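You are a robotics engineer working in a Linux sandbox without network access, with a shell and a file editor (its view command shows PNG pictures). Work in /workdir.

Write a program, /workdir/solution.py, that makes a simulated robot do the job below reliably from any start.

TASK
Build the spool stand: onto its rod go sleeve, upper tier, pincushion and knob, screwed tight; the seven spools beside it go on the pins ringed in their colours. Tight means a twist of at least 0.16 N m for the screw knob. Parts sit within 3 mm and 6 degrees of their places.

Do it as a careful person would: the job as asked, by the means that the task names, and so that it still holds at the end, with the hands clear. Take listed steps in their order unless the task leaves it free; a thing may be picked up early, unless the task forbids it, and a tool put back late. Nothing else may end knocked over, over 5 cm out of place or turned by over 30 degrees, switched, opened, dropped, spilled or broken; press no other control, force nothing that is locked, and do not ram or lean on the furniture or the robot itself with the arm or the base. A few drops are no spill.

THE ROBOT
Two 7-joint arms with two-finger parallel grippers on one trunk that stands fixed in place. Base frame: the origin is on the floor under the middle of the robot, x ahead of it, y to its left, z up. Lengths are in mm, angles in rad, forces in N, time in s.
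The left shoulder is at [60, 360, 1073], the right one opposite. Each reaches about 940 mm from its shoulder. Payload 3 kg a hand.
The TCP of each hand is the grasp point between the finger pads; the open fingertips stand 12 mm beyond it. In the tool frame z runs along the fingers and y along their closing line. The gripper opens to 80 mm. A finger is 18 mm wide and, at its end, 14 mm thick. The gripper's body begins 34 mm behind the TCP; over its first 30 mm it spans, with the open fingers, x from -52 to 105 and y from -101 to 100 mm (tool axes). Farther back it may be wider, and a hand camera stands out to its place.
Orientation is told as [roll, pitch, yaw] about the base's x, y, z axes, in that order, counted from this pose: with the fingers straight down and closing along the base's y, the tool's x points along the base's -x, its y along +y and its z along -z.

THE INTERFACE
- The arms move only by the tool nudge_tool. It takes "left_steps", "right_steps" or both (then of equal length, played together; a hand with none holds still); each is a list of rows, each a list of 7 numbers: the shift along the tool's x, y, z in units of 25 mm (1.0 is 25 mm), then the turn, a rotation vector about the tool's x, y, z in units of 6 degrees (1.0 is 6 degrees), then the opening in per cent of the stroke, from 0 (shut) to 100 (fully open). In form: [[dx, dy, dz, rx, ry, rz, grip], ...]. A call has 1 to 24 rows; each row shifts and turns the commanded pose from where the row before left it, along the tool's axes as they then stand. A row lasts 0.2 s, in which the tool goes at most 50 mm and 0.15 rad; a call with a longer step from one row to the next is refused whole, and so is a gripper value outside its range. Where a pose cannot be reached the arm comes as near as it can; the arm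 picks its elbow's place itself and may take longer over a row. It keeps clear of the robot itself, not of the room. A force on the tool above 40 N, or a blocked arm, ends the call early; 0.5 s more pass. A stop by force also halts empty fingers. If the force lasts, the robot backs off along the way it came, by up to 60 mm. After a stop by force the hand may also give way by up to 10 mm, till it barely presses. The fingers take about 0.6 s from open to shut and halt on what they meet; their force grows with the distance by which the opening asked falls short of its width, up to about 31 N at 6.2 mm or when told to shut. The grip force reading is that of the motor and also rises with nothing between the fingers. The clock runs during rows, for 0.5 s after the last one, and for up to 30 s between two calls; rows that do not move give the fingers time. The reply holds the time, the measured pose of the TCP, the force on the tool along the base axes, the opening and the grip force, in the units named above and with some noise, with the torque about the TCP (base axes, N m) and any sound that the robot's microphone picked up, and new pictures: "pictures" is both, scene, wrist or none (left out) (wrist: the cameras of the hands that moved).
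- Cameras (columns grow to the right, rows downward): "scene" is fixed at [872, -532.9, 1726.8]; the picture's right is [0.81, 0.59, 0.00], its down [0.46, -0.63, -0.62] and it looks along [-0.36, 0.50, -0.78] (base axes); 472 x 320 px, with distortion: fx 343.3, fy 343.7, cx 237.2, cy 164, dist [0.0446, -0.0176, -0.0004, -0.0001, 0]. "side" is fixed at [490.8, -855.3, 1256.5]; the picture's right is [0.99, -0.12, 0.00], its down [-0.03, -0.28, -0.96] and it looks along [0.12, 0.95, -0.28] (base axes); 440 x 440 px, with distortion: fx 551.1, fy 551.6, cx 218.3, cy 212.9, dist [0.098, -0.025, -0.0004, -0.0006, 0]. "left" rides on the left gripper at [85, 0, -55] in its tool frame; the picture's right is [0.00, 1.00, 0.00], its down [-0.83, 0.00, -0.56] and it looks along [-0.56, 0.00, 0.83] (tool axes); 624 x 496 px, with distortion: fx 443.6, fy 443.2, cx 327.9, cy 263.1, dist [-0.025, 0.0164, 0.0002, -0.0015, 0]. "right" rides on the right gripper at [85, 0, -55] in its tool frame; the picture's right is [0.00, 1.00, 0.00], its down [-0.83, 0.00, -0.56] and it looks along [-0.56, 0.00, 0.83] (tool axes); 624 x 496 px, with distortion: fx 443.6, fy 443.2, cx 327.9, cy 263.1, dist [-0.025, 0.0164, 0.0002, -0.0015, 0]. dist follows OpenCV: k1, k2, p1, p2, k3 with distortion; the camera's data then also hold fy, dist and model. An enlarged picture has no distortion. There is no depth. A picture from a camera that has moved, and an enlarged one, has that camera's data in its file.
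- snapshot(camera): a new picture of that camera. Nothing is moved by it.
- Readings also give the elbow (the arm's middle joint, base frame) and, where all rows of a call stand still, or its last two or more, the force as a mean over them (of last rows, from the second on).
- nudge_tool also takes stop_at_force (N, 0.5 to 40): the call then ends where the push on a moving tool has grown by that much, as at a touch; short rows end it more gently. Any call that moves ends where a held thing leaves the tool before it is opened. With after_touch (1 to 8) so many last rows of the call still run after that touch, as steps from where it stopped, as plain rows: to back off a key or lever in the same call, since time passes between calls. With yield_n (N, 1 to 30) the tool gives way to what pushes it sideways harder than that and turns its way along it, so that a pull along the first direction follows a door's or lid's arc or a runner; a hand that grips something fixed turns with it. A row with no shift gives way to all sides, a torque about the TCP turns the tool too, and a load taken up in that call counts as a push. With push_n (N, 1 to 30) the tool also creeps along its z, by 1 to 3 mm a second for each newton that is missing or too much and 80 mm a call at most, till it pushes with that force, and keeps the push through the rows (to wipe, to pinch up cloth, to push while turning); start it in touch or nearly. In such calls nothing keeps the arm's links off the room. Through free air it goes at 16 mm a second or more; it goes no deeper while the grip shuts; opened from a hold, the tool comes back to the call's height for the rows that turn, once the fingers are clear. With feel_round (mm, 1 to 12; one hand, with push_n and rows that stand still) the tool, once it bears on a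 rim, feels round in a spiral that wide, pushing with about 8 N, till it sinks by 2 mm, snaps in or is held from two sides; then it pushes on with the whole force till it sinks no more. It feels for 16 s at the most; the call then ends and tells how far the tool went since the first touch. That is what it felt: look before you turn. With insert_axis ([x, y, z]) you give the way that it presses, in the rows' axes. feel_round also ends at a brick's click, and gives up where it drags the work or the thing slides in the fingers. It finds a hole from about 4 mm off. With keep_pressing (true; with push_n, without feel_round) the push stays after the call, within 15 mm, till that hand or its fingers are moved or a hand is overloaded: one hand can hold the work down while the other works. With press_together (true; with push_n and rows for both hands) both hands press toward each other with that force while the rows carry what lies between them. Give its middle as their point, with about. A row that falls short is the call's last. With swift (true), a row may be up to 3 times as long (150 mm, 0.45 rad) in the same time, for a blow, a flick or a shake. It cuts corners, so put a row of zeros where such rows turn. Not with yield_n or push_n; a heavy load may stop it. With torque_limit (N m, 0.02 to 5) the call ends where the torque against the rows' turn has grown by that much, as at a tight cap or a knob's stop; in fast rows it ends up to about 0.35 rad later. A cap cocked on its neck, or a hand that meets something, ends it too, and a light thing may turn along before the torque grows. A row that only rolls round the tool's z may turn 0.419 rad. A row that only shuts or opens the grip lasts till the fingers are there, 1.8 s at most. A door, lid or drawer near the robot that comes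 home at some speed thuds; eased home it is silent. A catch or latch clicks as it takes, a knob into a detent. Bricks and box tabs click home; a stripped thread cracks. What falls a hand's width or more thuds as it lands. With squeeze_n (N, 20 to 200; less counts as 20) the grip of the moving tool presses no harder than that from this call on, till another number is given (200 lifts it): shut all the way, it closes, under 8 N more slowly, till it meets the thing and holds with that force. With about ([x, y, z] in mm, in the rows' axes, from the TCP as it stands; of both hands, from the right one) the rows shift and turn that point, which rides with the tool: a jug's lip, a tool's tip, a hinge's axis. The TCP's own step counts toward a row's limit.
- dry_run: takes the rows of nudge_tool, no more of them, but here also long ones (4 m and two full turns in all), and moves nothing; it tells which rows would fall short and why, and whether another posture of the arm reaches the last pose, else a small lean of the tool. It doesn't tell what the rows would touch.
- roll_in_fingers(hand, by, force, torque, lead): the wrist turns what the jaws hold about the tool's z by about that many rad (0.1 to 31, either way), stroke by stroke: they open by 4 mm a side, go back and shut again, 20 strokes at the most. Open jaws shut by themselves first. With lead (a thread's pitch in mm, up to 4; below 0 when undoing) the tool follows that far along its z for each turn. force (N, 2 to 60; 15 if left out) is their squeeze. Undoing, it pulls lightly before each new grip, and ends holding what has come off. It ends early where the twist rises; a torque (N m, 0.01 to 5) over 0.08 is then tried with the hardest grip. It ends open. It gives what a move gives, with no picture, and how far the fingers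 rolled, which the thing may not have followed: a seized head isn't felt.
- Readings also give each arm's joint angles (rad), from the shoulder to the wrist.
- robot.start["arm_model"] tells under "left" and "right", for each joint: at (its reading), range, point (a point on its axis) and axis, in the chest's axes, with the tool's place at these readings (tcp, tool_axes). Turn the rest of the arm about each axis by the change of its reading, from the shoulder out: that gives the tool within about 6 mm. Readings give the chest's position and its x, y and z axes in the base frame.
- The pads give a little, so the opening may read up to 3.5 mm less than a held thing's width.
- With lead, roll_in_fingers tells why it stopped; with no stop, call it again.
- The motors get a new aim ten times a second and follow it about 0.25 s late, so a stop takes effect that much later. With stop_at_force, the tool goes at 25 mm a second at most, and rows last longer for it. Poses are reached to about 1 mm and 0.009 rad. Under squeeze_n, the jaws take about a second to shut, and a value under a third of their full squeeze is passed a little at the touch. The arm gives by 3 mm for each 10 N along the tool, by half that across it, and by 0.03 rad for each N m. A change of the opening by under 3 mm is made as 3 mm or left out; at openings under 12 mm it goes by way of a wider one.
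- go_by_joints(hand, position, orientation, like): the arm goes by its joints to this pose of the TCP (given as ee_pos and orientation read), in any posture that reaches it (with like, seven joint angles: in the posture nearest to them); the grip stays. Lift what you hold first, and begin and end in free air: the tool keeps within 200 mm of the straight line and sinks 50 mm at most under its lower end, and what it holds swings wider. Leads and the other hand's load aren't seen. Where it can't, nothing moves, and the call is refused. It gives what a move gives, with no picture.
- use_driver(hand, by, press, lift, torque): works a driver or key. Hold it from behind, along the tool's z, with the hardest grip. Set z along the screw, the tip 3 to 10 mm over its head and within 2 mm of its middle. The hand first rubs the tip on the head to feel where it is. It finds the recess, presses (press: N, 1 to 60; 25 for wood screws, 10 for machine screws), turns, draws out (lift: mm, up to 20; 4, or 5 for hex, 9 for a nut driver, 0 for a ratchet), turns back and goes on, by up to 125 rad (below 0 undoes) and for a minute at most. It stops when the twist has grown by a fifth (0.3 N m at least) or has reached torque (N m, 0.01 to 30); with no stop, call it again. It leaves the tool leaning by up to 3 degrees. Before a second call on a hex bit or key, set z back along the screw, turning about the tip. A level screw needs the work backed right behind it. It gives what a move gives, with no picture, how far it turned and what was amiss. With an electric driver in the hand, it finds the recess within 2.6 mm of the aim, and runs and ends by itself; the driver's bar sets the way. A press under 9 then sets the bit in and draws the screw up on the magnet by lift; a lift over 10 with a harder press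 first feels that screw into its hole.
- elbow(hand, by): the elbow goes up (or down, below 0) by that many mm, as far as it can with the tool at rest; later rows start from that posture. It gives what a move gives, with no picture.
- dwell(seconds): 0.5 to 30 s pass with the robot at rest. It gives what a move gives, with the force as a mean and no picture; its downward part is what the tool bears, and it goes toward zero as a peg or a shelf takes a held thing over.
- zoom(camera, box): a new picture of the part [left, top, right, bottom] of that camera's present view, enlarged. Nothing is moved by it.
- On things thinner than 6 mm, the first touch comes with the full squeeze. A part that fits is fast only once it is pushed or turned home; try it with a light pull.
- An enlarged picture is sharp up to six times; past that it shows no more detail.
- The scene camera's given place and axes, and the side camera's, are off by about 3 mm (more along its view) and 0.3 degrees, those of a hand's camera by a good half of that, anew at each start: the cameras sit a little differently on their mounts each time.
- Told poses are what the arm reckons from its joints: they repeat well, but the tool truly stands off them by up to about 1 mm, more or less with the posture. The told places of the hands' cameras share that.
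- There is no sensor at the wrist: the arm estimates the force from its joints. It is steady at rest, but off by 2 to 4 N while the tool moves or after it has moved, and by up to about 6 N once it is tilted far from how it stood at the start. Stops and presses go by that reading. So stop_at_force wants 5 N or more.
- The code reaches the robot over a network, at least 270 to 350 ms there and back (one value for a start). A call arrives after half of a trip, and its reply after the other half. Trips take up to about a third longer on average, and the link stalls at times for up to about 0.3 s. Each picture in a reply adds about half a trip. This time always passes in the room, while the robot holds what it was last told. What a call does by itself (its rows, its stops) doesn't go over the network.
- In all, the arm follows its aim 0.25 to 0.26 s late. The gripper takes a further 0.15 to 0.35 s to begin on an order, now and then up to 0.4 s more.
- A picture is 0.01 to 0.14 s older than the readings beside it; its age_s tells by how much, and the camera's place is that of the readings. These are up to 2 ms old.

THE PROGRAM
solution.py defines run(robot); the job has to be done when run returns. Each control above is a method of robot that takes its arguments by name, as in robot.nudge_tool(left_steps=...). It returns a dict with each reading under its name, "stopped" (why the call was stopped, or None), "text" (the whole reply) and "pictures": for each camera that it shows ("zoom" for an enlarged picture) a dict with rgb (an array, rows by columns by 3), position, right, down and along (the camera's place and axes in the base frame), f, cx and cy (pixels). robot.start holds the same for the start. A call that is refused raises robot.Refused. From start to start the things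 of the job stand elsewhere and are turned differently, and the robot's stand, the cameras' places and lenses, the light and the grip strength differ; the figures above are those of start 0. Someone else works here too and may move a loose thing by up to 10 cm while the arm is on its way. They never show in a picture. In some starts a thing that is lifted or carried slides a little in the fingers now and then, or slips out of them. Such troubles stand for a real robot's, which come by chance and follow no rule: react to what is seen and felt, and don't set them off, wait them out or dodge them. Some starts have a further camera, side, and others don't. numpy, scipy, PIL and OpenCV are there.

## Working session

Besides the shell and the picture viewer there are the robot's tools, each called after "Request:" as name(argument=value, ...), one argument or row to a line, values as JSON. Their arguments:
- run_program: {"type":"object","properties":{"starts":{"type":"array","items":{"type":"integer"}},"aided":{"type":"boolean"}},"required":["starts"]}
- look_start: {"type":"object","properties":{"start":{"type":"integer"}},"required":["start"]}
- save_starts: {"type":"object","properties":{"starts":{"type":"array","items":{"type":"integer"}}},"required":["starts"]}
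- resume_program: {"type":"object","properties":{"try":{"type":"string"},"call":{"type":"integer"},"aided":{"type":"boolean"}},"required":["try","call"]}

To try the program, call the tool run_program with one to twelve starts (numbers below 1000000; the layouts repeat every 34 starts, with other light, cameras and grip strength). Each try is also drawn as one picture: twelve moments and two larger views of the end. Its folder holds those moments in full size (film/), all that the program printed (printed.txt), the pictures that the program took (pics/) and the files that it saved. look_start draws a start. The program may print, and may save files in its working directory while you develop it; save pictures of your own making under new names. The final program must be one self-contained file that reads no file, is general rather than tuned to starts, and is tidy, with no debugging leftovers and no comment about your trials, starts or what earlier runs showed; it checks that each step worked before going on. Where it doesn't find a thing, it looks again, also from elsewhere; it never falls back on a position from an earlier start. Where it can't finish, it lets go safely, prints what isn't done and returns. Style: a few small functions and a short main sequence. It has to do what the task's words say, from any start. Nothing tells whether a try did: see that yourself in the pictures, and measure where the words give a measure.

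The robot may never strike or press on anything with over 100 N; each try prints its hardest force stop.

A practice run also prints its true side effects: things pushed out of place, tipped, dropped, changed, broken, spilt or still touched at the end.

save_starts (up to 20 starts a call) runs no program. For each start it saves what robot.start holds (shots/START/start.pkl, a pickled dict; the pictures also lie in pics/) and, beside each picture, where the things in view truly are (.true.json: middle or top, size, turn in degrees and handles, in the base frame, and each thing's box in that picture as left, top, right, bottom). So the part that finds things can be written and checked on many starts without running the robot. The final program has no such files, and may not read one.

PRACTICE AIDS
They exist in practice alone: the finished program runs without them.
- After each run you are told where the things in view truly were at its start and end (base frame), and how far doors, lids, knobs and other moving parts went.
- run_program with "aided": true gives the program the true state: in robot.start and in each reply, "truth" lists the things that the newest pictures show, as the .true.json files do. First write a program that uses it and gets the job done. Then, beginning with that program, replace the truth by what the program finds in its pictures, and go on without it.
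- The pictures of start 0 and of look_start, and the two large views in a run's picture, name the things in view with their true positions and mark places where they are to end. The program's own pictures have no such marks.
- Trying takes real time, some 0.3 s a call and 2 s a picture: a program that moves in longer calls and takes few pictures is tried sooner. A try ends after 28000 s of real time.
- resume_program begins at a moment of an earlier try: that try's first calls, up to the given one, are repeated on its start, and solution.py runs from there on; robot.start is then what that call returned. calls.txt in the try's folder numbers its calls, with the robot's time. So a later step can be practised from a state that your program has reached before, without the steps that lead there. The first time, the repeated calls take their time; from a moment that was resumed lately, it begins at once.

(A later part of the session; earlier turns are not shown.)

```bash
cd /workdir && cat src/i_work.py src/j_main.py; cat devtail.py
```

```text
# ---------------------------------------------------------------- handling a part

TIGHT = 0.16     # N m
THREAD = 37.0    # rad from where the knob starts on its thread to its seat
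FAIR_FIT = 0.28  # share of a part's edges that a picture has to show


def has_hold_of(arm, kind):
    return abs(arm.read("opening") - kind.width) < 3


def let_go(arm, kind):
    arm.load = None
    arm.set_opening(kind.width + PLAY)


def pose_for(arm, foot):
    """The pose, near the present one, at which the held part stands upright with its foot there."""
    offset, axes = arm.load_pose
    pose = arm.aim.copy()
    pose[4] += np.degrees(np.arcsin(tool_axes(pose) @ axes[:, 2] @ heading(pose[3])))
    pose[:3] = foot - tool_axes(pose) @ offset
    return pose


def line_up(arm, point):
    """Brings the held part's foot down to this point, making up for the lag of the joints."""
    arm.move(pose_for(arm, point + 6 * UP))
    for height in (3, 1, 0):
        arm.shift((point + height * UP - arm.load.place) * [0.7, 0.7, 1])


def lower_load(arm, level, marks=()):
    """Lowers the held part to a level, gently about each mark above; returns how high it stays."""
    drops = [level + mark + step - arm.load.place[2] for mark in (*marks, 0) for step in (3, 1, -1, -3)]
    arm.lower(*(moved(arm.aim, drop) for drop in drops if drop < 0 or drop == drops[-1]))
    return arm.load.place[2] - level


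def set_down(arm, foot):
    arm.move(pose_for(arm, np.array([*foot[:2], arm.load.place[2]])))
    if lower_load(arm, foot[2]) > (8 if arm.load.kind is BASE else 4):
        raise Setback(f"something is under the {arm.load.name}")
    arm.load.stand_at(np.array([*arm.load.place[:2], foot[2]]))


def vantage(arm, picture, move, planner):
    """The pose near the seat from which the camera, past the held part, best tells where that is."""
    part, host, over = move.part, move.target.host, move.target.over(move.leave)
    ways = np.array(list(product((0, -50, 50, -100, 100), (0, -70, 70), (0, 25, -40)))) @ upright(over[3]).T
    poses = over + ways @ np.eye(3, 5)
    poses = poses[hand_room(poses, part.kind, planner.posts(part), True) > MARGIN]
    if len(poses):
        *_, (_, _, ease) = arm.kin.follow(np.tile(arm.rest_posture, (len(poses), 1)), arm.rest, poses, 90, 22)
        poses = poses[ease > 0.15]
    mount = arm.axes().T @ (picture.position - arm.read("ee_pos"))
    camera, turn, (offset, axes) = copy(picture), tool_axes(over), arm.load_pose
    camera.axes = picture.axes @ arm.axes() @ turn.T
    others = [other for other in planner.parts.values() if other is not part]
    freedoms = np.array(shifts(np.eye(3)[:2]) + turns([UP]))

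    def doubt(pose):
        camera.position = pose[:3] + turn @ mount
        held = replace(part, place=pose[:3] + turn @ offset, axes=turn @ axes)
        edges = edges_among(host, [held, *others])(camera, host.place, host.axes)
        _, normals, flow = edge_samples(camera, *edges, move.target.foot, freedoms)
        slopes = np.einsum("nkd,nd->nk", flow, normals)
        spread = np.sqrt(np.trace(np.linalg.inv(slopes.T @ slopes + np.eye(3))[:2, :2]))
        return 30 * spread + np.linalg.norm(pose - over) / 100
    return min([over, *poses], key=doubt)


def cut_at(poses, level):
    """A falling line of poses in two: down to this level, and on from there."""
    heights = poses[:, 2]
    return [*poses[heights > level], [np.interp(-level, -heights, column) for column in poses.T]], poses[heights < level]


def run_down(arm):
    """Turns the knob until it bears; True if that takes about the length of its thread."""
    total = 0.0
    for _ in range(7):
        rolled, stopped = arm.roll(20)
        total += rolled
        if stopped and total > (0.96 if rolled > 0.3 else 0.7) * THREAD or total > 1.4 * THREAD:
            return stopped
    return False


def unscrew(arm, knob):
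    """Turns the knob off its thread, to end with it in the fingers."""
    for _ in range(5):
        if arm.roll(-20)[1]:
            break
    if has_hold_of(arm, KNOB):
        knob.place, arm.opening = arm.aim[:3] - KNOB.hold * UP, 0.0
        arm.hold(knob)


def tighten(arm):
    """Twists the knob till it keeps resisting with double the twist asked; the push steadies the stand."""
    idle, resisted = max(arm.read("ft_torque")[2], 0.0), []
    arm.set_opening(0.0)
    arm.nudge([np.zeros(6)] * 6, push_n=9, keep_pressing=True)
    while len(resisted) < 7 or len(resisted) < 12 and not all(resisted[-2:]):
        stopped = arm.nudge([[0, 0, 0, 0, 0, 0.3]] * 2, push_n=9, keep_pressing=True, torque_limit=2 * TIGHT)
        resisted.append(bool(stopped) or arm.read("ft_torque")[2] - idle > 2 * TIGHT)
    let_go(arm, KNOB)
    arm.adopt_pose()
    return sum(resisted) >= 2


class Errand:
    """Carries out one move and checks each step of it."""

    def __init__(self, move, planner, watch):
        self.move, self.planner, self.watch = move, planner, watch
        self.arm, self.part, self.kind, self.as_gripped = move.arm, move.part, move.kind, None

    def way_to(self, goal):
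        arm = self.arm
        posts = self.planner.posts(self.part) if arm.load else self.planner.posts()
        return route(arm, arm.read("joint angles"), arm.aim, goal, self.kind, posts, bool(arm.load))

    def travel(self, goal):
        """Goes up and across, sees that nothing has moved, and feels its way down."""
        arm, way = self.arm, self.way_to(goal)
        if not way:
            raise Setback(f"there is no clear way for the {arm.hand} arm")
        high, low = cut_at(way[0][2:], ROD_TOP + 50)
        for leg in (way[0][:1], way[0][1:3], high):
            if not np.allclose(leg[-1], arm.aim):
                arm.move(*leg, stride=22.0 if arm.load else 35.0)
                arm.trail += list(leg)
        if not np.allclose(goal, arm.aim):
            self.watch.check(self.watch.snapshot(), self.part)
        for pose in low:
            if not np.allclose(pose, arm.aim) and not arm.lower(pose, force=TOUCH + 2):
                raise Setback(f"something is in the way of the {arm.hand} arm")
            arm.trail.append(pose)

    def look(self):
        picture = self.arm.picture()
        self.watch.check(self.arm.reply["pictures"]["scene"], self.part)
        return picture

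    def sight(self, picture, part, reach):
        """Corrects a part's place by this picture, if it is in view; it has to be near where it was."""
        parts = self.planner.parts.values()
        if in_view([picture], part, parts):
            place, axes, share = locate([picture], part, parts, reach)
            if share < FAIR_FIT or np.linalg.norm(place - part.place) > reach + 2:
                raise Setback(f"the {part.name} is not where it was")
            part.put(place, axes)

    def check_load(self):
        """Takes a picture and learns from it whether the part has slid in the fingers."""
        arm, part = self.arm, self.part
        arm.load_pose = self.as_gripped
        picture = self.look()
        if not has_hold_of(arm, self.kind):
            raise Setback(f"the {part.name} is not in the fingers")
        side = arm.axes()[:, 1]
        swing = [[*np.cross(np.radians(side), part.place - arm.read("ee_pos")), *side]]
        freedoms = shifts([np.cross(side, UP), UP]) + swing + shifts([side]) + turns([UP] * bool(part.kind.pins))
        near, far = (align([picture], edges_of(part.kind.shape, []), part.place, part.axes, freedoms, reach)
                     for reach in ([0.1], [6, 8, 10]))
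        place, axes, share = far if far[2] > near[2] + 0.1 else near
        if share < FAIR_FIT:
            raise Setback(f"the {part.name} has shifted in the fingers")
        if np.linalg.norm(place - part.place) > 1.6:
            part.put(place, axes)
            arm.hold(part)
        return picture

    def grip(self, pose):
        """Shuts the fingers, which draws the part in between them."""
        arm, part = self.arm, self.part
        arm.set_opening(0.0)
        if not has_hold_of(arm, self.kind):
            raise Setback(f"the fingers missed the {part.name}")
        side, axes = arm.axes()[:, 1], part.axes
        if part.lying and not self.kind.endwise:
            axes = upright(pose[3] + 180 * (pose[4] > 0)) @ ON_ITS_SIDE
        middle = part.middle + side * (side @ (arm.read("ee_pos") - part.middle))
        part.put(middle - axes[:, 2] * part.kind.height / 2, axes)
        arm.hold(part)
        self.as_gripped = arm.load_pose

    def take(self):
        """Looks at the part from just above, grips it and lifts it."""
        arm, part, source, planned = self.arm, self.part, self.move.source, self.part.middle
        arm.opening = self.kind.width + PLAY
        self.travel(source.over(self.move.take))
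        self.sight(self.look(), part, 7.0)
        pose = self.move.take + (part.middle - planned) @ np.eye(3, 5)
        aside = moved(pose, source.rise / 3, source.back)
        arm.move(source.over(pose))
        if source.back and not arm.lower(aside) or not arm.lower(pose):
            raise Setback(f"something is in the way of the {part.name}")
        self.grip(pose)
        lift = [self.move.target.over(pose)] if part.kind is BASE else [moved(pose, 4), aside, source.over(pose)]
        arm.move(*lift, stride=15.0)

    def aim_at_seat(self):
        """Brings the part over its seat by way of a good look at both."""
        over = self.move.target.over(self.move.leave)
        lookout = vantage(self.arm, self.check_load(), self.move, self.planner)
        self.travel(lookout)
        self.sight(self.check_load(), self.part.host, 7.0)
        if np.linalg.norm(lookout - over) > 1:
            self.travel(over)
            self.check_load()

    def thread_on(self):
        """Lowers the part onto its pin or the rod, feeling for the bore if it catches."""
        arm, part, foot = self.arm, self.part, seat_of(self.part).foot
        length, allowed = self.move.target.rise - MARGIN - 2, 9.5 if part.kind is KNOB else 2.5
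        if part.kind is KNOB and np.linalg.norm((pose_for(arm, foot) - [*foot, 0, 0])[[0, 1, 4]]) > 2.5:
            raise Setback("the knob sits askew in the fingers")
        line_up(arm, foot + (length + 4) * UP)
        height = lower_load(arm, foot[2], [length])
        if height > allowed and has_hold_of(arm, self.kind):
            arm.nudge([np.zeros(6)] * 2, push_n=8, feel_round=4, insert_axis=(-arm.axes()[2]).tolist())
            arm.adopt_pose()
            height = lower_load(arm, foot[2])
        if height > allowed:
            raise Setback(f"the {part.name} does not go onto its seat")

    def screw_tight(self):
        arm, knob, pose = self.arm, self.part, self.move.leave
        arm.load = None
        if not run_down(arm):
            unscrew(arm, knob)
            raise Setback("the knob does not run down its thread")
        for _ in range(3):
            arm.move([*arm.aim[:2], pose[2], pose[3] + 20, 0])
            if tighten(arm) or arm.roll(6)[0] < 0.3:    # far past its first touch, it gives no more
                self.planner.knob_tight = True
                return

    def mount(self):
        self.aim_at_seat()
        self.thread_on()
        if self.kind is KNOB:
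            self.screw_tight()
        self.part.mount()

    def put_down(self, site, pose):
        if site.along is None:
            set_down(self.arm, site.foot)
        else:
            self.arm.lower(pose)

    def park(self):
        self.travel(self.move.target.over(self.move.leave))
        if self.kind is not BASE:
            self.check_load()
        self.put_down(self.move.target, self.move.leave)

    def leave(self):
        """Lets go, rises and sees that the part has stayed where it was put."""
        arm, part, pose = self.arm, self.part, self.move.leave
        let_go(arm, self.kind)
        arm.move([*arm.aim[:2], pose[2] + np.clip(self.move.target.rise, 35, 55), arm.aim[3], pose[4]], stride=20.0)
        picture = self.look()
        if part.mounted:
            self.sight(picture, part.host, 4.0)
        self.sight(picture, part, 4.0 if part.mounted else 10.0)

    def go_home(self):
        """Takes the empty hand to rest: by a new way, or else, unless in free air, by the way that it came."""
        arm, posts = self.arm, self.planner.posts()
        if self.way_to(arm.rest):
            self.travel(arm.rest)
        elif arm.aim[2] < COUNTER + 120 or room_among(arm.aim[None], posts[posts[:, 3] > arm.aim[2] - 120])[0] < 250:
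            arm.move(*arm.trail[::-1], arm.rest)
        arm.take_rest_posture()

    def carry_out(self):
        self.take()
        self.mount() if self.move.target.host else self.park()
        self.leave()
        self.go_home()

    def is_at_target(self):
        return np.linalg.norm((self.arm.aim - self.move.leave)[:2]) < 15

    def put_back(self):
        arm, move = self.arm, self.move
        if self.is_at_target():
            arm.move([*arm.aim[:2], max(arm.aim[2], move.leave[2] + move.target.rise), *arm.aim[3:]], stride=15.0)
        self.travel(move.source.over(move.take))
        if move.source.back:
            arm.lower(moved(move.take, move.source.rise / 3, move.source.back))
            arm.lower(moved(move.take, 6))
        self.put_down(move.source, move.take)

    def back_off(self):
        """After a setback: sets down what the hand holds and takes the arm out of the way."""
        arm, part = self.arm, self.part
        self.watch.forget()
        arm.nudge([np.zeros(6)] * 2)
        if arm.load and has_hold_of(arm, self.kind):
            try:
                self.put_back()
            except Setback:
                with suppress(Setback):
                    lower_load(arm, COUNTER)
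        elif self.move.target.host and self.is_at_target() and not part.mounted:
            part.mount()    # it may have dropped onto its seat; the next survey tells
        elif arm.load:
            part.stand_at(np.array([*part.place[:2], COUNTER]))
        let_go(arm, self.kind)
        self.go_home()


# ---------------------------------------------------------------- the job

def survey(arms, middle, stagger):
    """Pictures of the counter from a zigzag of stations, each hand on its own side."""
    pictures, last = [], 5 + stagger
    for arm, side in zip(arms, (1, -1)):
        arm.opening = 80.0
        for k in range(last, -last - 1, -1):
            direction = middle + 7.5 * k * side
            radius, tilt = (560, -50) if (k + stagger) % 2 else (680, -56)
            station = [*radius * heading(direction)[:2], 1270, direction - 180 * side, tilt]
            if (direction > 0) == (side > 0) and arm.can_reach(station):
                arm.move(station, stride=45.0)
                pictures.append(arm.picture())
        arm.move(arm.rest, stride=45.0)
        arm.take_rest_posture()
    return pictures


def look_around(planner, middle, attempt):
    """Finds the parts and maps the counter; where a part is missed, more stations are added."""
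    pictures = []
    for stagger in (attempt % 2, 1 - attempt % 2):
        pictures += survey(planner.arms, middle, stagger)
        planner.parts = find_parts(pictures, planner.parts.get("base"))
        if len(planner.parts) == len(WANTED):
            assign_seats(pictures, planner.parts)
            planner.clutter, planner.spots = map_counter(pictures, list(planner.parts.values()))
            return planner.trim_clutter()
    raise Setback("not found: " + ", ".join(name for name in WANTED if name not in planner.parts))


def run_errand(move, planner, watch):
    errand = Errand(move, planner, watch)
    watch.expect_to_move(move.part)
    try:
        errand.carry_out()
    except Setback:
        planner.note_failed(move)
        for _ in range(3):
            with suppress(Setback):
                errand.back_off()
                break
        raise
    planner.note_done(move)
    watch.alarms = 0


def build(planner, watch):
    """Makes move after move until the stand is complete."""
    watch.renew()
    for _ in range(25):
        if not (part := next_part(planner.parts)):
            return
        if not (move := planner.next_move()):
            raise Setback(f"there is no way to mount the {part.name}")
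        run_errand(move, planner, watch)
        watch.renew(move.part)
    raise Setback("the moves lead nowhere")


def report(planner):
    undone = [f"the {name} is not mounted" for name in WANTED
              if name != "base" and not (name in planner.parts and planner.parts[name].mounted)]
    undone += ["the knob is not known to be tight"] * (not planner.knob_tight)
    print("Not done: " + "; ".join(undone) if undone else "The stand is built and its knob is tight.")


def run(robot):
    arms = [Arm(robot, hand) for hand in HANDS]
    middle, planner = bearing(sum(arm.aim[:3] for arm in arms)), Planner(arms)
    watch, setbacks = Watch(robot, planner), []
    for arm in arms:
        arm.move([*arm.aim[:2], max(arm.aim[2], 1230), 0, 0])
        arm.picture()    # lets the camera learn its place
        arm.move(arm.rest)
        arm.take_rest_posture()
    for attempt in range(16):
        try:
            watch.forget()
            watch.renew()
            look_around(planner, middle, attempt)
            build(planner, watch)
            break
        except Setback as why:
            print(f"Setback: {why}")
            setbacks.append(str(why))
            if any(arm.trail for arm in arms) or setbacks[-5:] == [str(why)] * 5:
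                break
    report(planner)


import pickle as _pk, traceback as _tb, time as _time
_S = dict(truth={}, n=0, t=0, planner=None, now={})
def _short(n): return {'spool stand base':'base','upper tier':'tier','brass sleeve':'sleeve','screw knob':'knob'}.get(n,n.replace('cotton ',''))
_F = open('log.txt', 'w'); _print = print; _ALL = []
def _P(*a, **k): _print(*a, file=_F, flush=True)
def print(*a, **k):
    _P(*a)
    s = ' '.join(map(str, a))
    if s.startswith(('Setback', 'END', 'Not done', 'The stand', 'Trace')) or 'line ' in s[:200] and 'File' in s: _print(s[-400:] if 'File' in s else s[:110])
class _Spy:
    def __init__(s, robot): s._r = robot; s.start = robot.start; s.Refused = robot.Refused
    def __getattr__(s, name):
        def call(**k):
            r = getattr(s._r, name)(**k); _S['n'] += 1; _S['t'] = r.get('time_s', _S['t']); _S['reply'] = r
            T = r.get('truth'); _ALL.append((_S['n'], name, k, {a: b for a, b in r.items() if a not in ('pictures', 'text', 'truth')}))
            if T and r.get('pictures'):
                _S['now'] = {}
                for t in T:
                    n = _short(t['name']); old = _S['truth'].get(n); _S['truth'][n] = _S['now'][n] = t
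                    if old and n not in ('press stud','dog biscuit','thread reel') and sum(_short(u['name']) == n for u in T) == 1 and _S.get('part') not in ('knob', 'base') and n != _S.get('part') and 'foot_top_z' in t and (np.linalg.norm(np.array(old['centre']) - t['centre']) > 2.5 or abs(t['tilt']-old['tilt']) > 3):
                        print('   !! MOVED', n, old['centre'], '->', t['centre'], 'tilt', t['tilt'], 'call', _S['n'])
            if r.get('stopped') and "row's line" not in r['stopped']: print('   !! stopped', _S['n'], r['stopped'][:150])
            for line in r.get('text', '').split('\n'):
                if any(w in line for w in ('sound', 'heard', 'thud', 'crack', 'click')): print('   !! text', _S['n'], line[:200])
            return r
        return call
def _parts(): return [(p.name, p.place.copy(), p.axes.copy(), p.mounted) for p in _S['planner'].parts.values()]
def _tint(p): return np.median(p.lens['rgb'].reshape(-1,3)/(p.rgb.reshape(-1,3)+1e-3),0)
def _log(tag, part, before, picture):
    t = _S['now'].get(part.name); fit = _S.get('fit', (0, 0, -1))
    _P('  %3d %5.0fs %-5s %-12s at %s d %s tilt %.1f share %.2f %s' % (_S['n'], _S['t'], tag, part.name, part.place.round(1), (part.place - before).round(1), np.degrees(np.arccos(min(part.axes[2, 2], 1))), fit[2], 'err %s truetilt %s' % (np.round(part.middle - t['centre'], 1), t['tilt']) if t and picture else ''))
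    if picture: _pk.dump(dict(tag=tag, name=part.name, place=part.place, axes=part.axes, share=fit[2], position=picture.position, shot=picture.lens, usable=picture.usable > 0, tint=_tint(picture), parts=_parts(), reply={k: v for k, v in _S['reply'].items() if k != 'pictures'}, scene=_S['reply']['pictures'].get('scene')), open('c%03d_%s.pkl' % (_S['n'], tag), 'wb'))
def _wrap(owner, name):
    def deco(f):
        old = owner[name] if isinstance(owner, dict) else getattr(owner, name)
        new = lambda *a, **k: f(old, *a, **k)
        owner.__setitem__(name, new) if isinstance(owner, dict) else setattr(owner, name, new)
    return deco
_G = globals()
@_wrap(_G, 'align')
def _(old, *a): r = old(*a); _S['fit'] = r; return r
@_wrap(Errand, 'look')
def _(old, s): _S['pic'] = None; _S['pic'] = old(s); return _S['pic']
@_wrap(Errand, 'sight')
def _(old, s, picture, part, reach):
    before = part.place.copy(); _S['fit'] = (0, 0, -1)
    try: old(s, picture, part, reach)
    finally: _log('sight', part, before, picture)
@_wrap(Errand, 'check_load')
def _(old, s):
    before = s.part.place.copy()
    try: return old(s)
    finally: _log('load', s.part, before, _S['pic'])
@_wrap(_G, 'lower_load')
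def _(old, arm, level, marks=()):
    r = old(arm, level, marks); _P('  %3d %5.0fs lowered left %.1f' % (_S['n'], _S['t'], r)); return r
@_wrap(_G, 'tighten')
def _(old, arm):
    i = len(_ALL); r = old(arm); h = arm.hand
    _P('  TWIST', r, ' '.join('%.0f:%.2f%s' % (np.degrees(x[h+'_orientation'][2]), x[h+'_ft_torque'][2], 'S' if x['stopped'] else '') for _, _, _, x in _ALL[i:])); return r
@_wrap(Errand, 'way_to')
def _(old, s, goal):
    r = old(s, goal); _P('  %3d way to %s %s' % (_S['n'], goal.round(), 'level %.0f' % r[0][1, 2] if r else 'NONE')); return r
@_wrap(Watch, 'likenesses')
def _(old, s, shot, busy):
    L = list(old(s, shot, busy))
    if any(v < 0.62 for _, v in L): _P('   !! watch', _S['n'], [(n, round(float(v), 2)) for n, v in L if v < 0.62]); _pk.dump((s.before.lens, shot), open('w%03d.pkl' % _S['n'], 'wb'))
    return L
@_wrap(_G, 'find_parts')
def _(old, pictures, base):
    _pk.dump([(p.lens, p.position, p.usable > 0, _tint(p)) for p in pictures], open('views_%d.pkl' % _S['n'], 'wb'))
    r = old(pictures, base); _P('scene', _S['n'], len(r), ' '.join('%s%s %s' % (n[:4], '^' * p.mounted + '_' * bool(p.lying), p.place[:2].round()) for n, p in r.items())); return r
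@_wrap(Planner, 'trim_clutter')
def _(old, s):
    _S['planner'] = s; c = s.clutter; _pk.dump((c, s.spots), open('scene_%d.pkl' % _S['n'], 'wb')); old(s); _P('trim', (c - s.clutter).max())
@_wrap(Planner, 'next_move')
def _(old, s):
    _pk.dump(dict(parts=_parts()), open('c%03d_rest.pkl' % _S['n'], 'wb')); m = old(s)
    if m:
        _S['part'] = m.part.name
        _P('MOVE call %d %s %s %s take %s leave %s cost %.0f' % (_S['n'], m.part.name, 'seat' if m.target.host else 'PARK', m.arm.hand, m.take.round(), m.leave.round(), m.cost))
    return m
_run = run
def run(robot):
    np.set_printoptions(suppress=True)
    try: _run(_Spy(robot))
    except Exception: print(_tb.format_exc()[-900:])
    _pk.dump(_ALL, open('all.pkl', 'wb'))
    print('END calls', _S['n'], 'time', _S['t'], 'cpu %.0f' % _time.process_time())
```

```bash
cd /workdir; ls runs | tail -14; ls runs/023_start104 2>/dev/null | grep -v '^c[0-9]' | head -30; cat sm.py; cat rl.py
```

```text
022_start17
022_start7
023_start104
023_start106
023_start107
023_start108
023_start111
023_start112
023_start116
023_start118
023_start122
023_start124
023_start129
023_start131
all.pkl
calls.txt
film
film.png
log.txt
pics
printed.txt
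scene_171.pkl
scene_349.pkl
scene_37.pkl
scene_398.pkl
solution.py
views_171.pkl
views_349.pkl
views_37.pkl
views_398.pkl
import sys,re,glob
# sm.py RUN [ctx]: lines around trouble
ctx=int(sys.argv[2]) if len(sys.argv)>2 else 1
for f in sorted(glob.glob('runs/%s/log.txt'%sys.argv[1])):
    L=[re.sub(r' +',' ',l.rstrip()).replace('[ ','[').replace('. ',' ').replace('.]',']') for l in open(f)]; out=[]; last=''
    for i,l in enumerate(L):
        if l.startswith('MOVE call'): last=l
        if l.startswith(('Setback','Not done','Trace',' !! MOVED',' TWIST',' !! watch')):
            if last: out.append('  '+last[5:110]); last=''
            out+=['    '+x[:135] for x in L[i-ctx:i] if not x.startswith(('MOVE','scene','Setb',' TWIST',' !! MOVED')) and ' way ' not in x and not l.startswith((' !!',' TWIST'))]+['  '+l[:260 if 'TWIST' in l else 110]]
    print(f.split('/')[1]); print('\n'.join(out))
import sys,glob,pickle,numpy as np
np.set_printoptions(suppress=True,linewidth=200)
for f in sorted(glob.glob('runs/%s/all.pkl'%sys.argv[1])):
    A=pickle.load(open(f,'rb')); print(f)
    for i,(n,name,k,r) in enumerate(A):
        if name=='roll_in_fingers':
            h=k['hand']; p=A[i-1][3]
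            print('  ',n,k['by'],'yaw %.0f->%.0f q7 %.2f->%.2f z %.1f->%.1f'%(np.degrees(p[h+'_orientation'][2]),np.degrees(r[h+'_orientation'][2]),p[h+'_joint angles'][6],r[h+'_joint angles'][6],p[h+'_ee_pos'][2],r[h+'_ee_pos'][2]),'rolled',r.get('fingers rolled'),r.get('strokes'),'open',r[h+'_opening'],(r['stopped'] or '')[:70])
```

```bash
cd /workdir && export OMP_NUM_THREADS=1; python sm.py '023_*' 1 | cut -c1-190 | head -150
```

```text
023_start104
  call 125 red spool seat left take [633 183 947 8 10] leave [614 -32 971 -8 10] cost 1
  Setback: the fingers missed the red spool
  call 307 orange spool seat left take [693 106 947 0 30] leave [605 -63 1033 0 30] cost 2
  Setback: stopped in row 7 (left hand): the held thing left the tool; the commanded pose is now the measured on
  call 350 orange spool seat right take [693 105 947 0 30] leave [606 -61 1033 0 30] cost 2
  Setback: stopped in row 8 (right hand): the held thing left the tool; the commanded pose is now the measured o
  call 472 knob seat right take [796 -234 927 0 0] leave [643 -70 1087 0 0] cost 5
   TWIST True 20:0.03 20:-0.09 17:0.11 13:0.33 10:0.32 6:0.25 3:0.29 -1:0.39 -4:0.42 -5:0.04
023_start106
  call 38 sleeve seat right take [585 -169 956 -82 -70] leave [728 28 980 -75 -70] cost 9
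  Setback: the sleeve does not go onto its seat
  call 102 blue spool seat left take [676 170 947 52 -20] leave [772 45 971 68 -20] cost 9
   !! watch 105 [('white spool', 0.57)]
   !! watch 107 [('white spool', 0.47)]
  Setback: the white spool seems to have been moved
  call 141 blue spool seat left take [676 170 947 -112 10] leave [772 45 971 -112 10] cost 9
   !! watch 144 [('white spool', 0.56)]
   !! watch 146 [('white spool', 0.49)]
  Setback: the white spool seems to have been moved
  call 267 white spool seat left take [790 197 947 8 30] leave [679 20 971 8 30] cost 2
  Setback: stopped in row 7 (left hand): the held thing left the tool; the commanded pose is now the measured on
  call 513 knob seat left take [601 -73 927 0 0] leave [725 30 1087 0 0] cost 6
   TWIST True 20:0.01 20:-0.01 17:0.02 14:0.01 10:0.13 6:0.14 3:0.19 -1:0.05 -4:-0.07S -4:-0.22S -5:-0.03
023_start107
  call 78 sleeve seat right take [598 -353 956 -68 -70] leave [737 -78 980 -68 -70] cost 9
  Setback: the sleeve does not go onto its seat
  call 307 green spool seat left take [813 160 947 0 20] leave [756 -41 1033 -90 20] cost 8
  Setback: stopped in row 5 (left hand): the held thing left the tool; the commanded pose is now the measured on
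  call 427 knob seat right take [605 -127 927 0 0] leave [735 -72 1087 0 0] cost 5
   TWIST True 20:0.11 20:0.09 17:0.35 13:0.37 10:0.32 6:0.36 2:0.47 -1:0.47 -5:0.45 -5:0.06
023_start108
  call 279 green spool seat left take [748 133 947 0 30] leave [688 -109 1033 0 30] cost 2
  Setback: the fingers missed the green spool
  call 379 knob seat right take [630 -423 927 0 0] leave [726 -118 1087 0 0] cost 5
   TWIST True 20:0.03 20:-0.06 17:0.12 13:0.16 10:0.24 6:0.21 3:0.25 -1:0.15 -4:0.19 -7:0.06S -8:-0.16S -8:-0.02
023_start111
  call 325 knob seat right take [671 -350 927 0 0] leave [763 -132 1087 0 0] cost 5
   TWIST False 20:-0.14 20:-0.17 17:-0.01 13:0.16 10:0.00 6:0.08 3:-0.08 -1:0.00 -5:0.06 -8:0.16 -12:0.19 -15:0.19 -19:0.37 -22:0.20 -23:0.05
023_start112
  call 204 green spool seat left take [683 354 947 -52 0] leave [729 7 1033 -52 0] cost 2
  Setback: stopped in row 7 (left hand): the held thing left the tool; the commanded pose is now the measured on
  call 377 knob seat left take [563 91 927 0 0] leave [707 39 1087 0 0] cost 5
   TWIST True 20:-0.08 20:0.02 17:0.06 13:0.11 10:0.08 6:0.24 3:0.31 -1:0.35 -5:0.21 -8:0.09 -12:0.17 -16:0.05 -19:-0.10 -22:-0.11S -22:-0.02
023_start116
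  call 160 yellow spool seat left take [641 317 947 0 10] leave [704 -66 971 0 10] cost 1
  Setback: stopped in row 7 (left hand): the held thing left the tool; the commanded pose is now the measured on
  call 415 knob seat right take [716 -211 927 0 0] leave [739 -32 1087 0 0] cost 8
   TWIST True 20:0.00 20:-0.04 17:0.09 13:0.15 10:0.35 6:0.30 3:0.39 -1:0.25 -4:0.47 -8:0.31 -12:0.19 -16:0.36 -19:0.17 -23:0.14 -23:0.03
023_start118
  call 79 sleeve seat right take [726 -381 956 -75 -70] leave [712 -18 980 -75 -70] cost 9
   !! MOVED rechargeable cell [960.0, -460.0, 921.0] -> [920.0, -460.0, 921.0] tilt 0 call 82
  call 298 purple spool seat left take [726 260 947 0 30] leave [673 -11 1033 0 30] cost 2
  Setback: the fingers missed the purple spool
  call 399 knob seat right take [656 -542 927 0 0] leave [711 -11 1087 0 0] cost 5
   TWIST True 20:0.10 20:0.18 17:0.17 13:0.27 9:0.23 6:0.45 2:0.39 -1:0.34 -5:0.45 -9:0.39 -9:0.08
023_start122
  call 360 knob seat right take [734 -395 927 0 0] leave [725 -121 1087 0 0] cost 5
   TWIST True 20:-0.06 20:0.01 17:0.04 14:0.15 10:0.04 6:0.17 3:0.35 -1:0.39 -4:0.56 -5:-0.01
023_start124
  call 97 yellow spool seat right take [614 190 947 150 -50] leave [803 -91 971 142 -50] cost 17
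   !! watch 110 [('base', 0.59)]
   !! watch 115 [('base', 0.49)]
  Setback: the base seems to have been moved
  call 163 yellow spool seat right take [614 189 947 150 -60] leave [802 -92 971 142 -60] cost 18
   !! watch 176 [('base', 0.61)]
   !! watch 181 [('base', 0.5)]
  Setback: the base seems to have been moved
  call 278 white spool seat left take [740 9 947 -8 30] leave [741 -106 971 -8 30] cost 2
  Setback: stopped in row 3 (left hand): the held thing left the tool; the commanded pose is now the measured on
  call 457 purple spool seat right take [768 93 947 0 30] leave [742 -129 1033 0 30] cost 2
  Setback: stopped in row 5 (right hand): the held thing left the tool; the commanded pose is now the measured o
  call 560 knob seat right take [770 -434 927 0 0] leave [779 -135 1087 0 0] cost 8
   TWIST False 20:0.10 20:0.03 17:0.19 13:0.14 10:0.22 6:0.34 3:0.30 -1:0.28 -5:0.32 -8:0.36 -12:0.34 -15:0.41 -19:0.27 -23:0.18 -23:0.01
023_start129
  call 38 sleeve seat right take [616 -208 956 -120 -70] leave [751 -130 980 -120 -70] cost 10
   !! watch 43 [('tier', 0.57)]
   !! watch 48 [('tier', 0.58)]
   !! watch 54 [('tier', 0.41)]
  Setback: the tier seems to have been moved
  call 134 blue spool PARK right take [870 -134 947 75 40] leave [635 -191 947 82 40] cost 26
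   !! watch 148 [('tier', 0.43), ('pincushion', 0.06)]
  Setback: the tier seems to have been moved
  call 297 white spool seat right take [818 25 947 30 30] leave [713 -150 971 30 30] cost 2
   !! watch 309 [('tier', 0.53)]
  call 323 tier seat right take [710 -297 963 60 45] leave [747 -125 1041 0 45] cost 4
   !! watch 326 [('pincushion', 0.06)]
  Setback: the pincushion seems to have been moved
  call 364 tier seat right take [709 -296 963 52 40] leave [748 -124 1041 -8 40] cost 5
   !! watch 367 [('pincushion', 0.06)]
  Setback: the pincushion seems to have been moved
  call 532 knob seat right take [623 -103 927 0 0] leave [753 -125 1087 0 0] cost 5
   TWIST True 20:-0.12 20:-0.11 17:0.20 13:0.11 10:0.19 6:0.28 3:0.31 -1:0.28 -5:0.30 -8:0.39 -12:0.40 -12:0.17
023_start131
  call 398 knob seat left take [646 242 927 0 0] leave [710 47 1087 0 0] cost 5
   TWIST False 20:0.06 20:-0.02 17:0.09 13:0.09 9:0.22 6:0.23 2:0.29 -1:0.30 -5:0.36 -8:0.49 -12:0.41 -16:0.36 -19:0.35 -23:0.33 -23:0.12
```

```bash
cd /workdir && export OMP_NUM_THREADS=1; for r in 106 107; do grep -n -B14 -A3 "does not go onto" runs/023_start$r/log.txt | cut -c1-200; done; cat ca.py; ls runs/023_start129/w*.pkl; cat runs/023_start104/printed.txt | tail -20; head -c 1500 runs/023_start104/calls.txt
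```

```text
1-scene 37 12 base [726.  34.] tier [ 715. -134.] pinc [ 655. -267.] red  [586. 212.] oran [588.  37.] yell [641. 305.] purp [663. 236.] blue [676. 170.] gree [742. 404.] whit [790. 197.] knob [ 592. 
2-trim 0.0
3-MOVE call 38 sleeve seat right take [ 585. -169.  956.  -82.  -70.] leave [728.  28. 980. -75. -70.] cost 9
4-   38 way to [ 585. -169. 1026.  -82.  -70.] level 1265
5-   43   108s sight sleeve       at [ 584.5 -164.7  910. ] d [-0.1 -1.4  0. ] tilt 0.0 share 0.84 err [-0.5 -0.7  0. ] truetilt 0
6-   48   117s load  sleeve       at [ 583.5 -164.   980.5] d [ 0.   0.1 -0.2] tilt 0.0 share 0.87 err [-0.5 -0.   0.5] truetilt 0
7-   48 way to [ 673.  -39. 1100.  -75.  -70.] level 1138
8-   54   128s load  sleeve       at [ 670.4  -32.  1054.2] d [-0.2  0.   0.2] tilt 0.4 share 0.82 err [-0.4 -0.   0.2] truetilt 0
9-   54   128s sight base         at [723.6  30.7 910. ] d [-2.5 -2.9  0. ] tilt 0.0 share 0.80 err [-0.4 -0.3  0. ] truetilt 0
10-   54 way to [ 728.   28. 1140.  -75.  -70.] level 1140
11-   57   132s load  sleeve       at [ 725.3   33.6 1094.1] d [-0.4  0.2 -0.2] tilt 0.4 share 0.82 err [-0.5 -0.4  0.1] truetilt 0
12-   63   145s lowered left 20.9
13-   65 way to [ 252. -360. 1265.    0.    0.] level 1265
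14-   65 way to [ 252. -360. 1265.    0.    0.] level 1265
15:Setback: the sleeve does not go onto its seat
16-scene 101 12 base [726.  34.] slee^ [726.  34.] tier [ 715. -134.] pinc [ 655. -266.] red  [586. 212.] oran [590.  39.] yell [642. 305.] purp [664. 236.] blue [676. 170.] gree [741. 404.] whit [790
17-trim 0.0
18-MOVE call 102 blue spool seat left take [676. 170. 947.  52. -20.] leave [772.  45. 971.  68. -20.] cost 9
19-   75 way to [ 252. -360. 1265.    0.    0.] level 1265
20-MOVE call 78 sleeve seat right take [ 598. -353.  956.  -68.  -70.] leave [737. -78. 980. -68. -70.] cost 9
21-   78 way to [ 598. -353. 1026.  -68.  -70.] level 1265
22-   83   239s sight sleeve       at [ 596.1 -347.3  910. ] d [-0.1 -0.2  0. ] tilt 0.0 share 0.76 err [ 0.1 -0.3  0. ] truetilt 0
23-   88   249s load  sleeve       at [ 595.8 -347.3  979.9] d [-0.  -0.1  0.1] tilt 0.0 share 0.77 err [-0.2 -0.3 -0.1] truetilt 0
24-   88 way to [ 756. -124. 1100.  -68.  -70.] level 1138
25-   94   260s load  sleeve       at [ 754.5 -118.7 1053.3] d [-0.1 -0.1  0.4] tilt 0.0 share 0.81 err [-0.5  0.3 -0.7] truetilt 0
26-   94   260s sight base         at [735.  -71.8 910. ] d [0.1 0.4 0. ] tilt 0.0 share 0.69 err [0.  0.2 0. ] truetilt 0
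27-   94 way to [ 737.  -78. 1140.  -68.  -70.] level 1140
28-   97   264s load  sleeve       at [ 735.3  -72.5 1093.1] d [ 0.  -0.2  0. ] tilt 0.0 share 0.77 err [ 0.3 -0.5 -0.9] truetilt 0
29-   !! text 102 heard: thud
30-  103   276s lowered left 46.1
31-  105 way to [ 252. -360. 1265.    0.    0.] level 1220
32-  105 way to [ 252. -360. 1265.    0.    0.] level 1220
33:Setback: the sleeve does not go onto its seat
34-scene 141 12 base [736. -72.] slee^ [736. -72.] tier [ 624. -224.] pinc [ 747. -249.] oran [575. -10.] yell [629. 256.] red  [635.  11.] purp [655.  74.] whit [756. 101.] blue [807.  36.] gree [813
35-trim 0.0
36-MOVE call 142 blue spool seat right take [802.  38. 947. -22.  40.] leave [779. -98. 971.  98.  40.] cost 12
import sys,pickle,numpy as np
np.set_printoptions(suppress=True,linewidth=200)
A=pickle.load(open('runs/%s/all.pkl'%sys.argv[1],'rb'))
for n,name,k,r in A:
    if int(sys.argv[2])<=n<=int(sys.argv[3]):
        h=k.get('hand') or ('left' if 'left_steps' in k else 'right')
        if h+'_ee_pos' not in r: continue
        rows=np.array(k.get(h+'_steps',[[0]*7])); o={a:b for a,b in k.items() if 'steps' not in a and a not in('hand','position','orientation','like','pictures','keep_pressing')}
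        print(n,name[:5],h[0],len(rows),(rows[:,:6].sum(0)*[25,25,25,6,6,6]).round().astype(int),''.join('%s=%s '%(a[:6],b) for a,b in o.items() if a!='insert_axis'),r[h+'_ee_pos'],'yaw %.0f'%np.degrees(r[h+'_orientation'][2]),'F',r[h+'_contact_force'],'T',r[h+'_ft_torque'][2],'op',r[h+'_opening'],np.round(r[h+'_joint angles'],2) if len(sys.argv)>4 else '',(r['stopped'] or '')[25:80])
runs/023_start129/w043.pkl
runs/023_start129/w048.pkl
runs/023_start129/w054.pkl
runs/023_start129/w148.pkl
runs/023_start129/w309.pkl
runs/023_start129/w326.pkl
runs/023_start129/w367.pkl
Setback: the fingers missed the red spool
Setback: stopped in row 7 (left hand): the held thing left the tool; the commanded pose is now the measured on
Setback: stopped in row 8 (right hand): the held thing left the tool; the commanded pose is now the measured o
The stand is built and its knob is tight.
END calls 510 time 1374.3 cpu 162
1 0.9 s nudge_tool
2 2.0 s nudge_tool
3 5.4 s nudge_tool
4 6.8 s go_by_joints
5 8.0 s nudge_tool
6 9.0 s nudge_tool
7 12.5 s nudge_tool
8 14.4 s go_by_joints
9 14.8 s snapshot
10 20.4 s nudge_tool
11 21.4 s nudge_tool
12 23.3 s nudge_tool
13 24.3 s nudge_tool
14 26.3 s nudge_tool
15 27.3 s nudge_tool
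16 30.0 s nudge_tool
17 31.0 s nudge_tool
18 33.8 s nudge_tool
19 34.8 s nudge_tool
20 40.8 s nudge_tool
21 42.2 s nudge_tool
22 43.6 s go_by_joints
23 48.6 s nudge_tool
24 49.6 s nudge_tool
25 51.7 s nudge_tool
26 52.7 s nudge_tool
27 54.9 s nudge_tool
28 55.9 s nudge_tool
29 58.0 s nudge_tool
30 59.0 s nudge_tool
31 60.9 s nudge_tool
32 61.9 s nudge_tool
33 63.9 s nudge_tool
34 64.9 s nudge_tool
35 71.0 s nudge_tool
36 72.4 s nudge_tool
37 74.2 s go_by_joints
38 91.7 s snapshot
39 100.9 s nudge_tool
40 102.9 s nudge_tool
41 103.2 s snapshot
42 109.2 s nudge_tool
43 110.2 s nudge_tool
44 111.5 s nudge_tool
45 115.1 s nudge_tool
46 116.6 s nudge_tool
47 118.8 s nudge_tool
48 119.8 s nudge_tool
49 125.4 s nudge_tool
50 126.4 s nudge_tool
51 126.8 s snapshot
52 129.0 s nudge_tool
53 130.1 s nudge_tool
54 131.7 s nudge_tool
55 133.1 s nudge_tool
56 134.1 s nudge_tool
57 135.5 s nudge_tool
58 136.5 s nudge_tool
59 137.5 s nudge_tool
60 138.5 s nudge_tool
61 146.4 s nudge_tool
62 148.2 s nudge_tool
63 149.6 s nudge_tool
64 150.6 s nudge_tool
65 153.2 s nudge_tool
66 156.8 s nudge_tool
67 158.2 s go_by_joints
68 158.5 s snapshot
69 164.7 s nudge_tool
70 166.5 s nudge_tool
71 166.8 s sn
```

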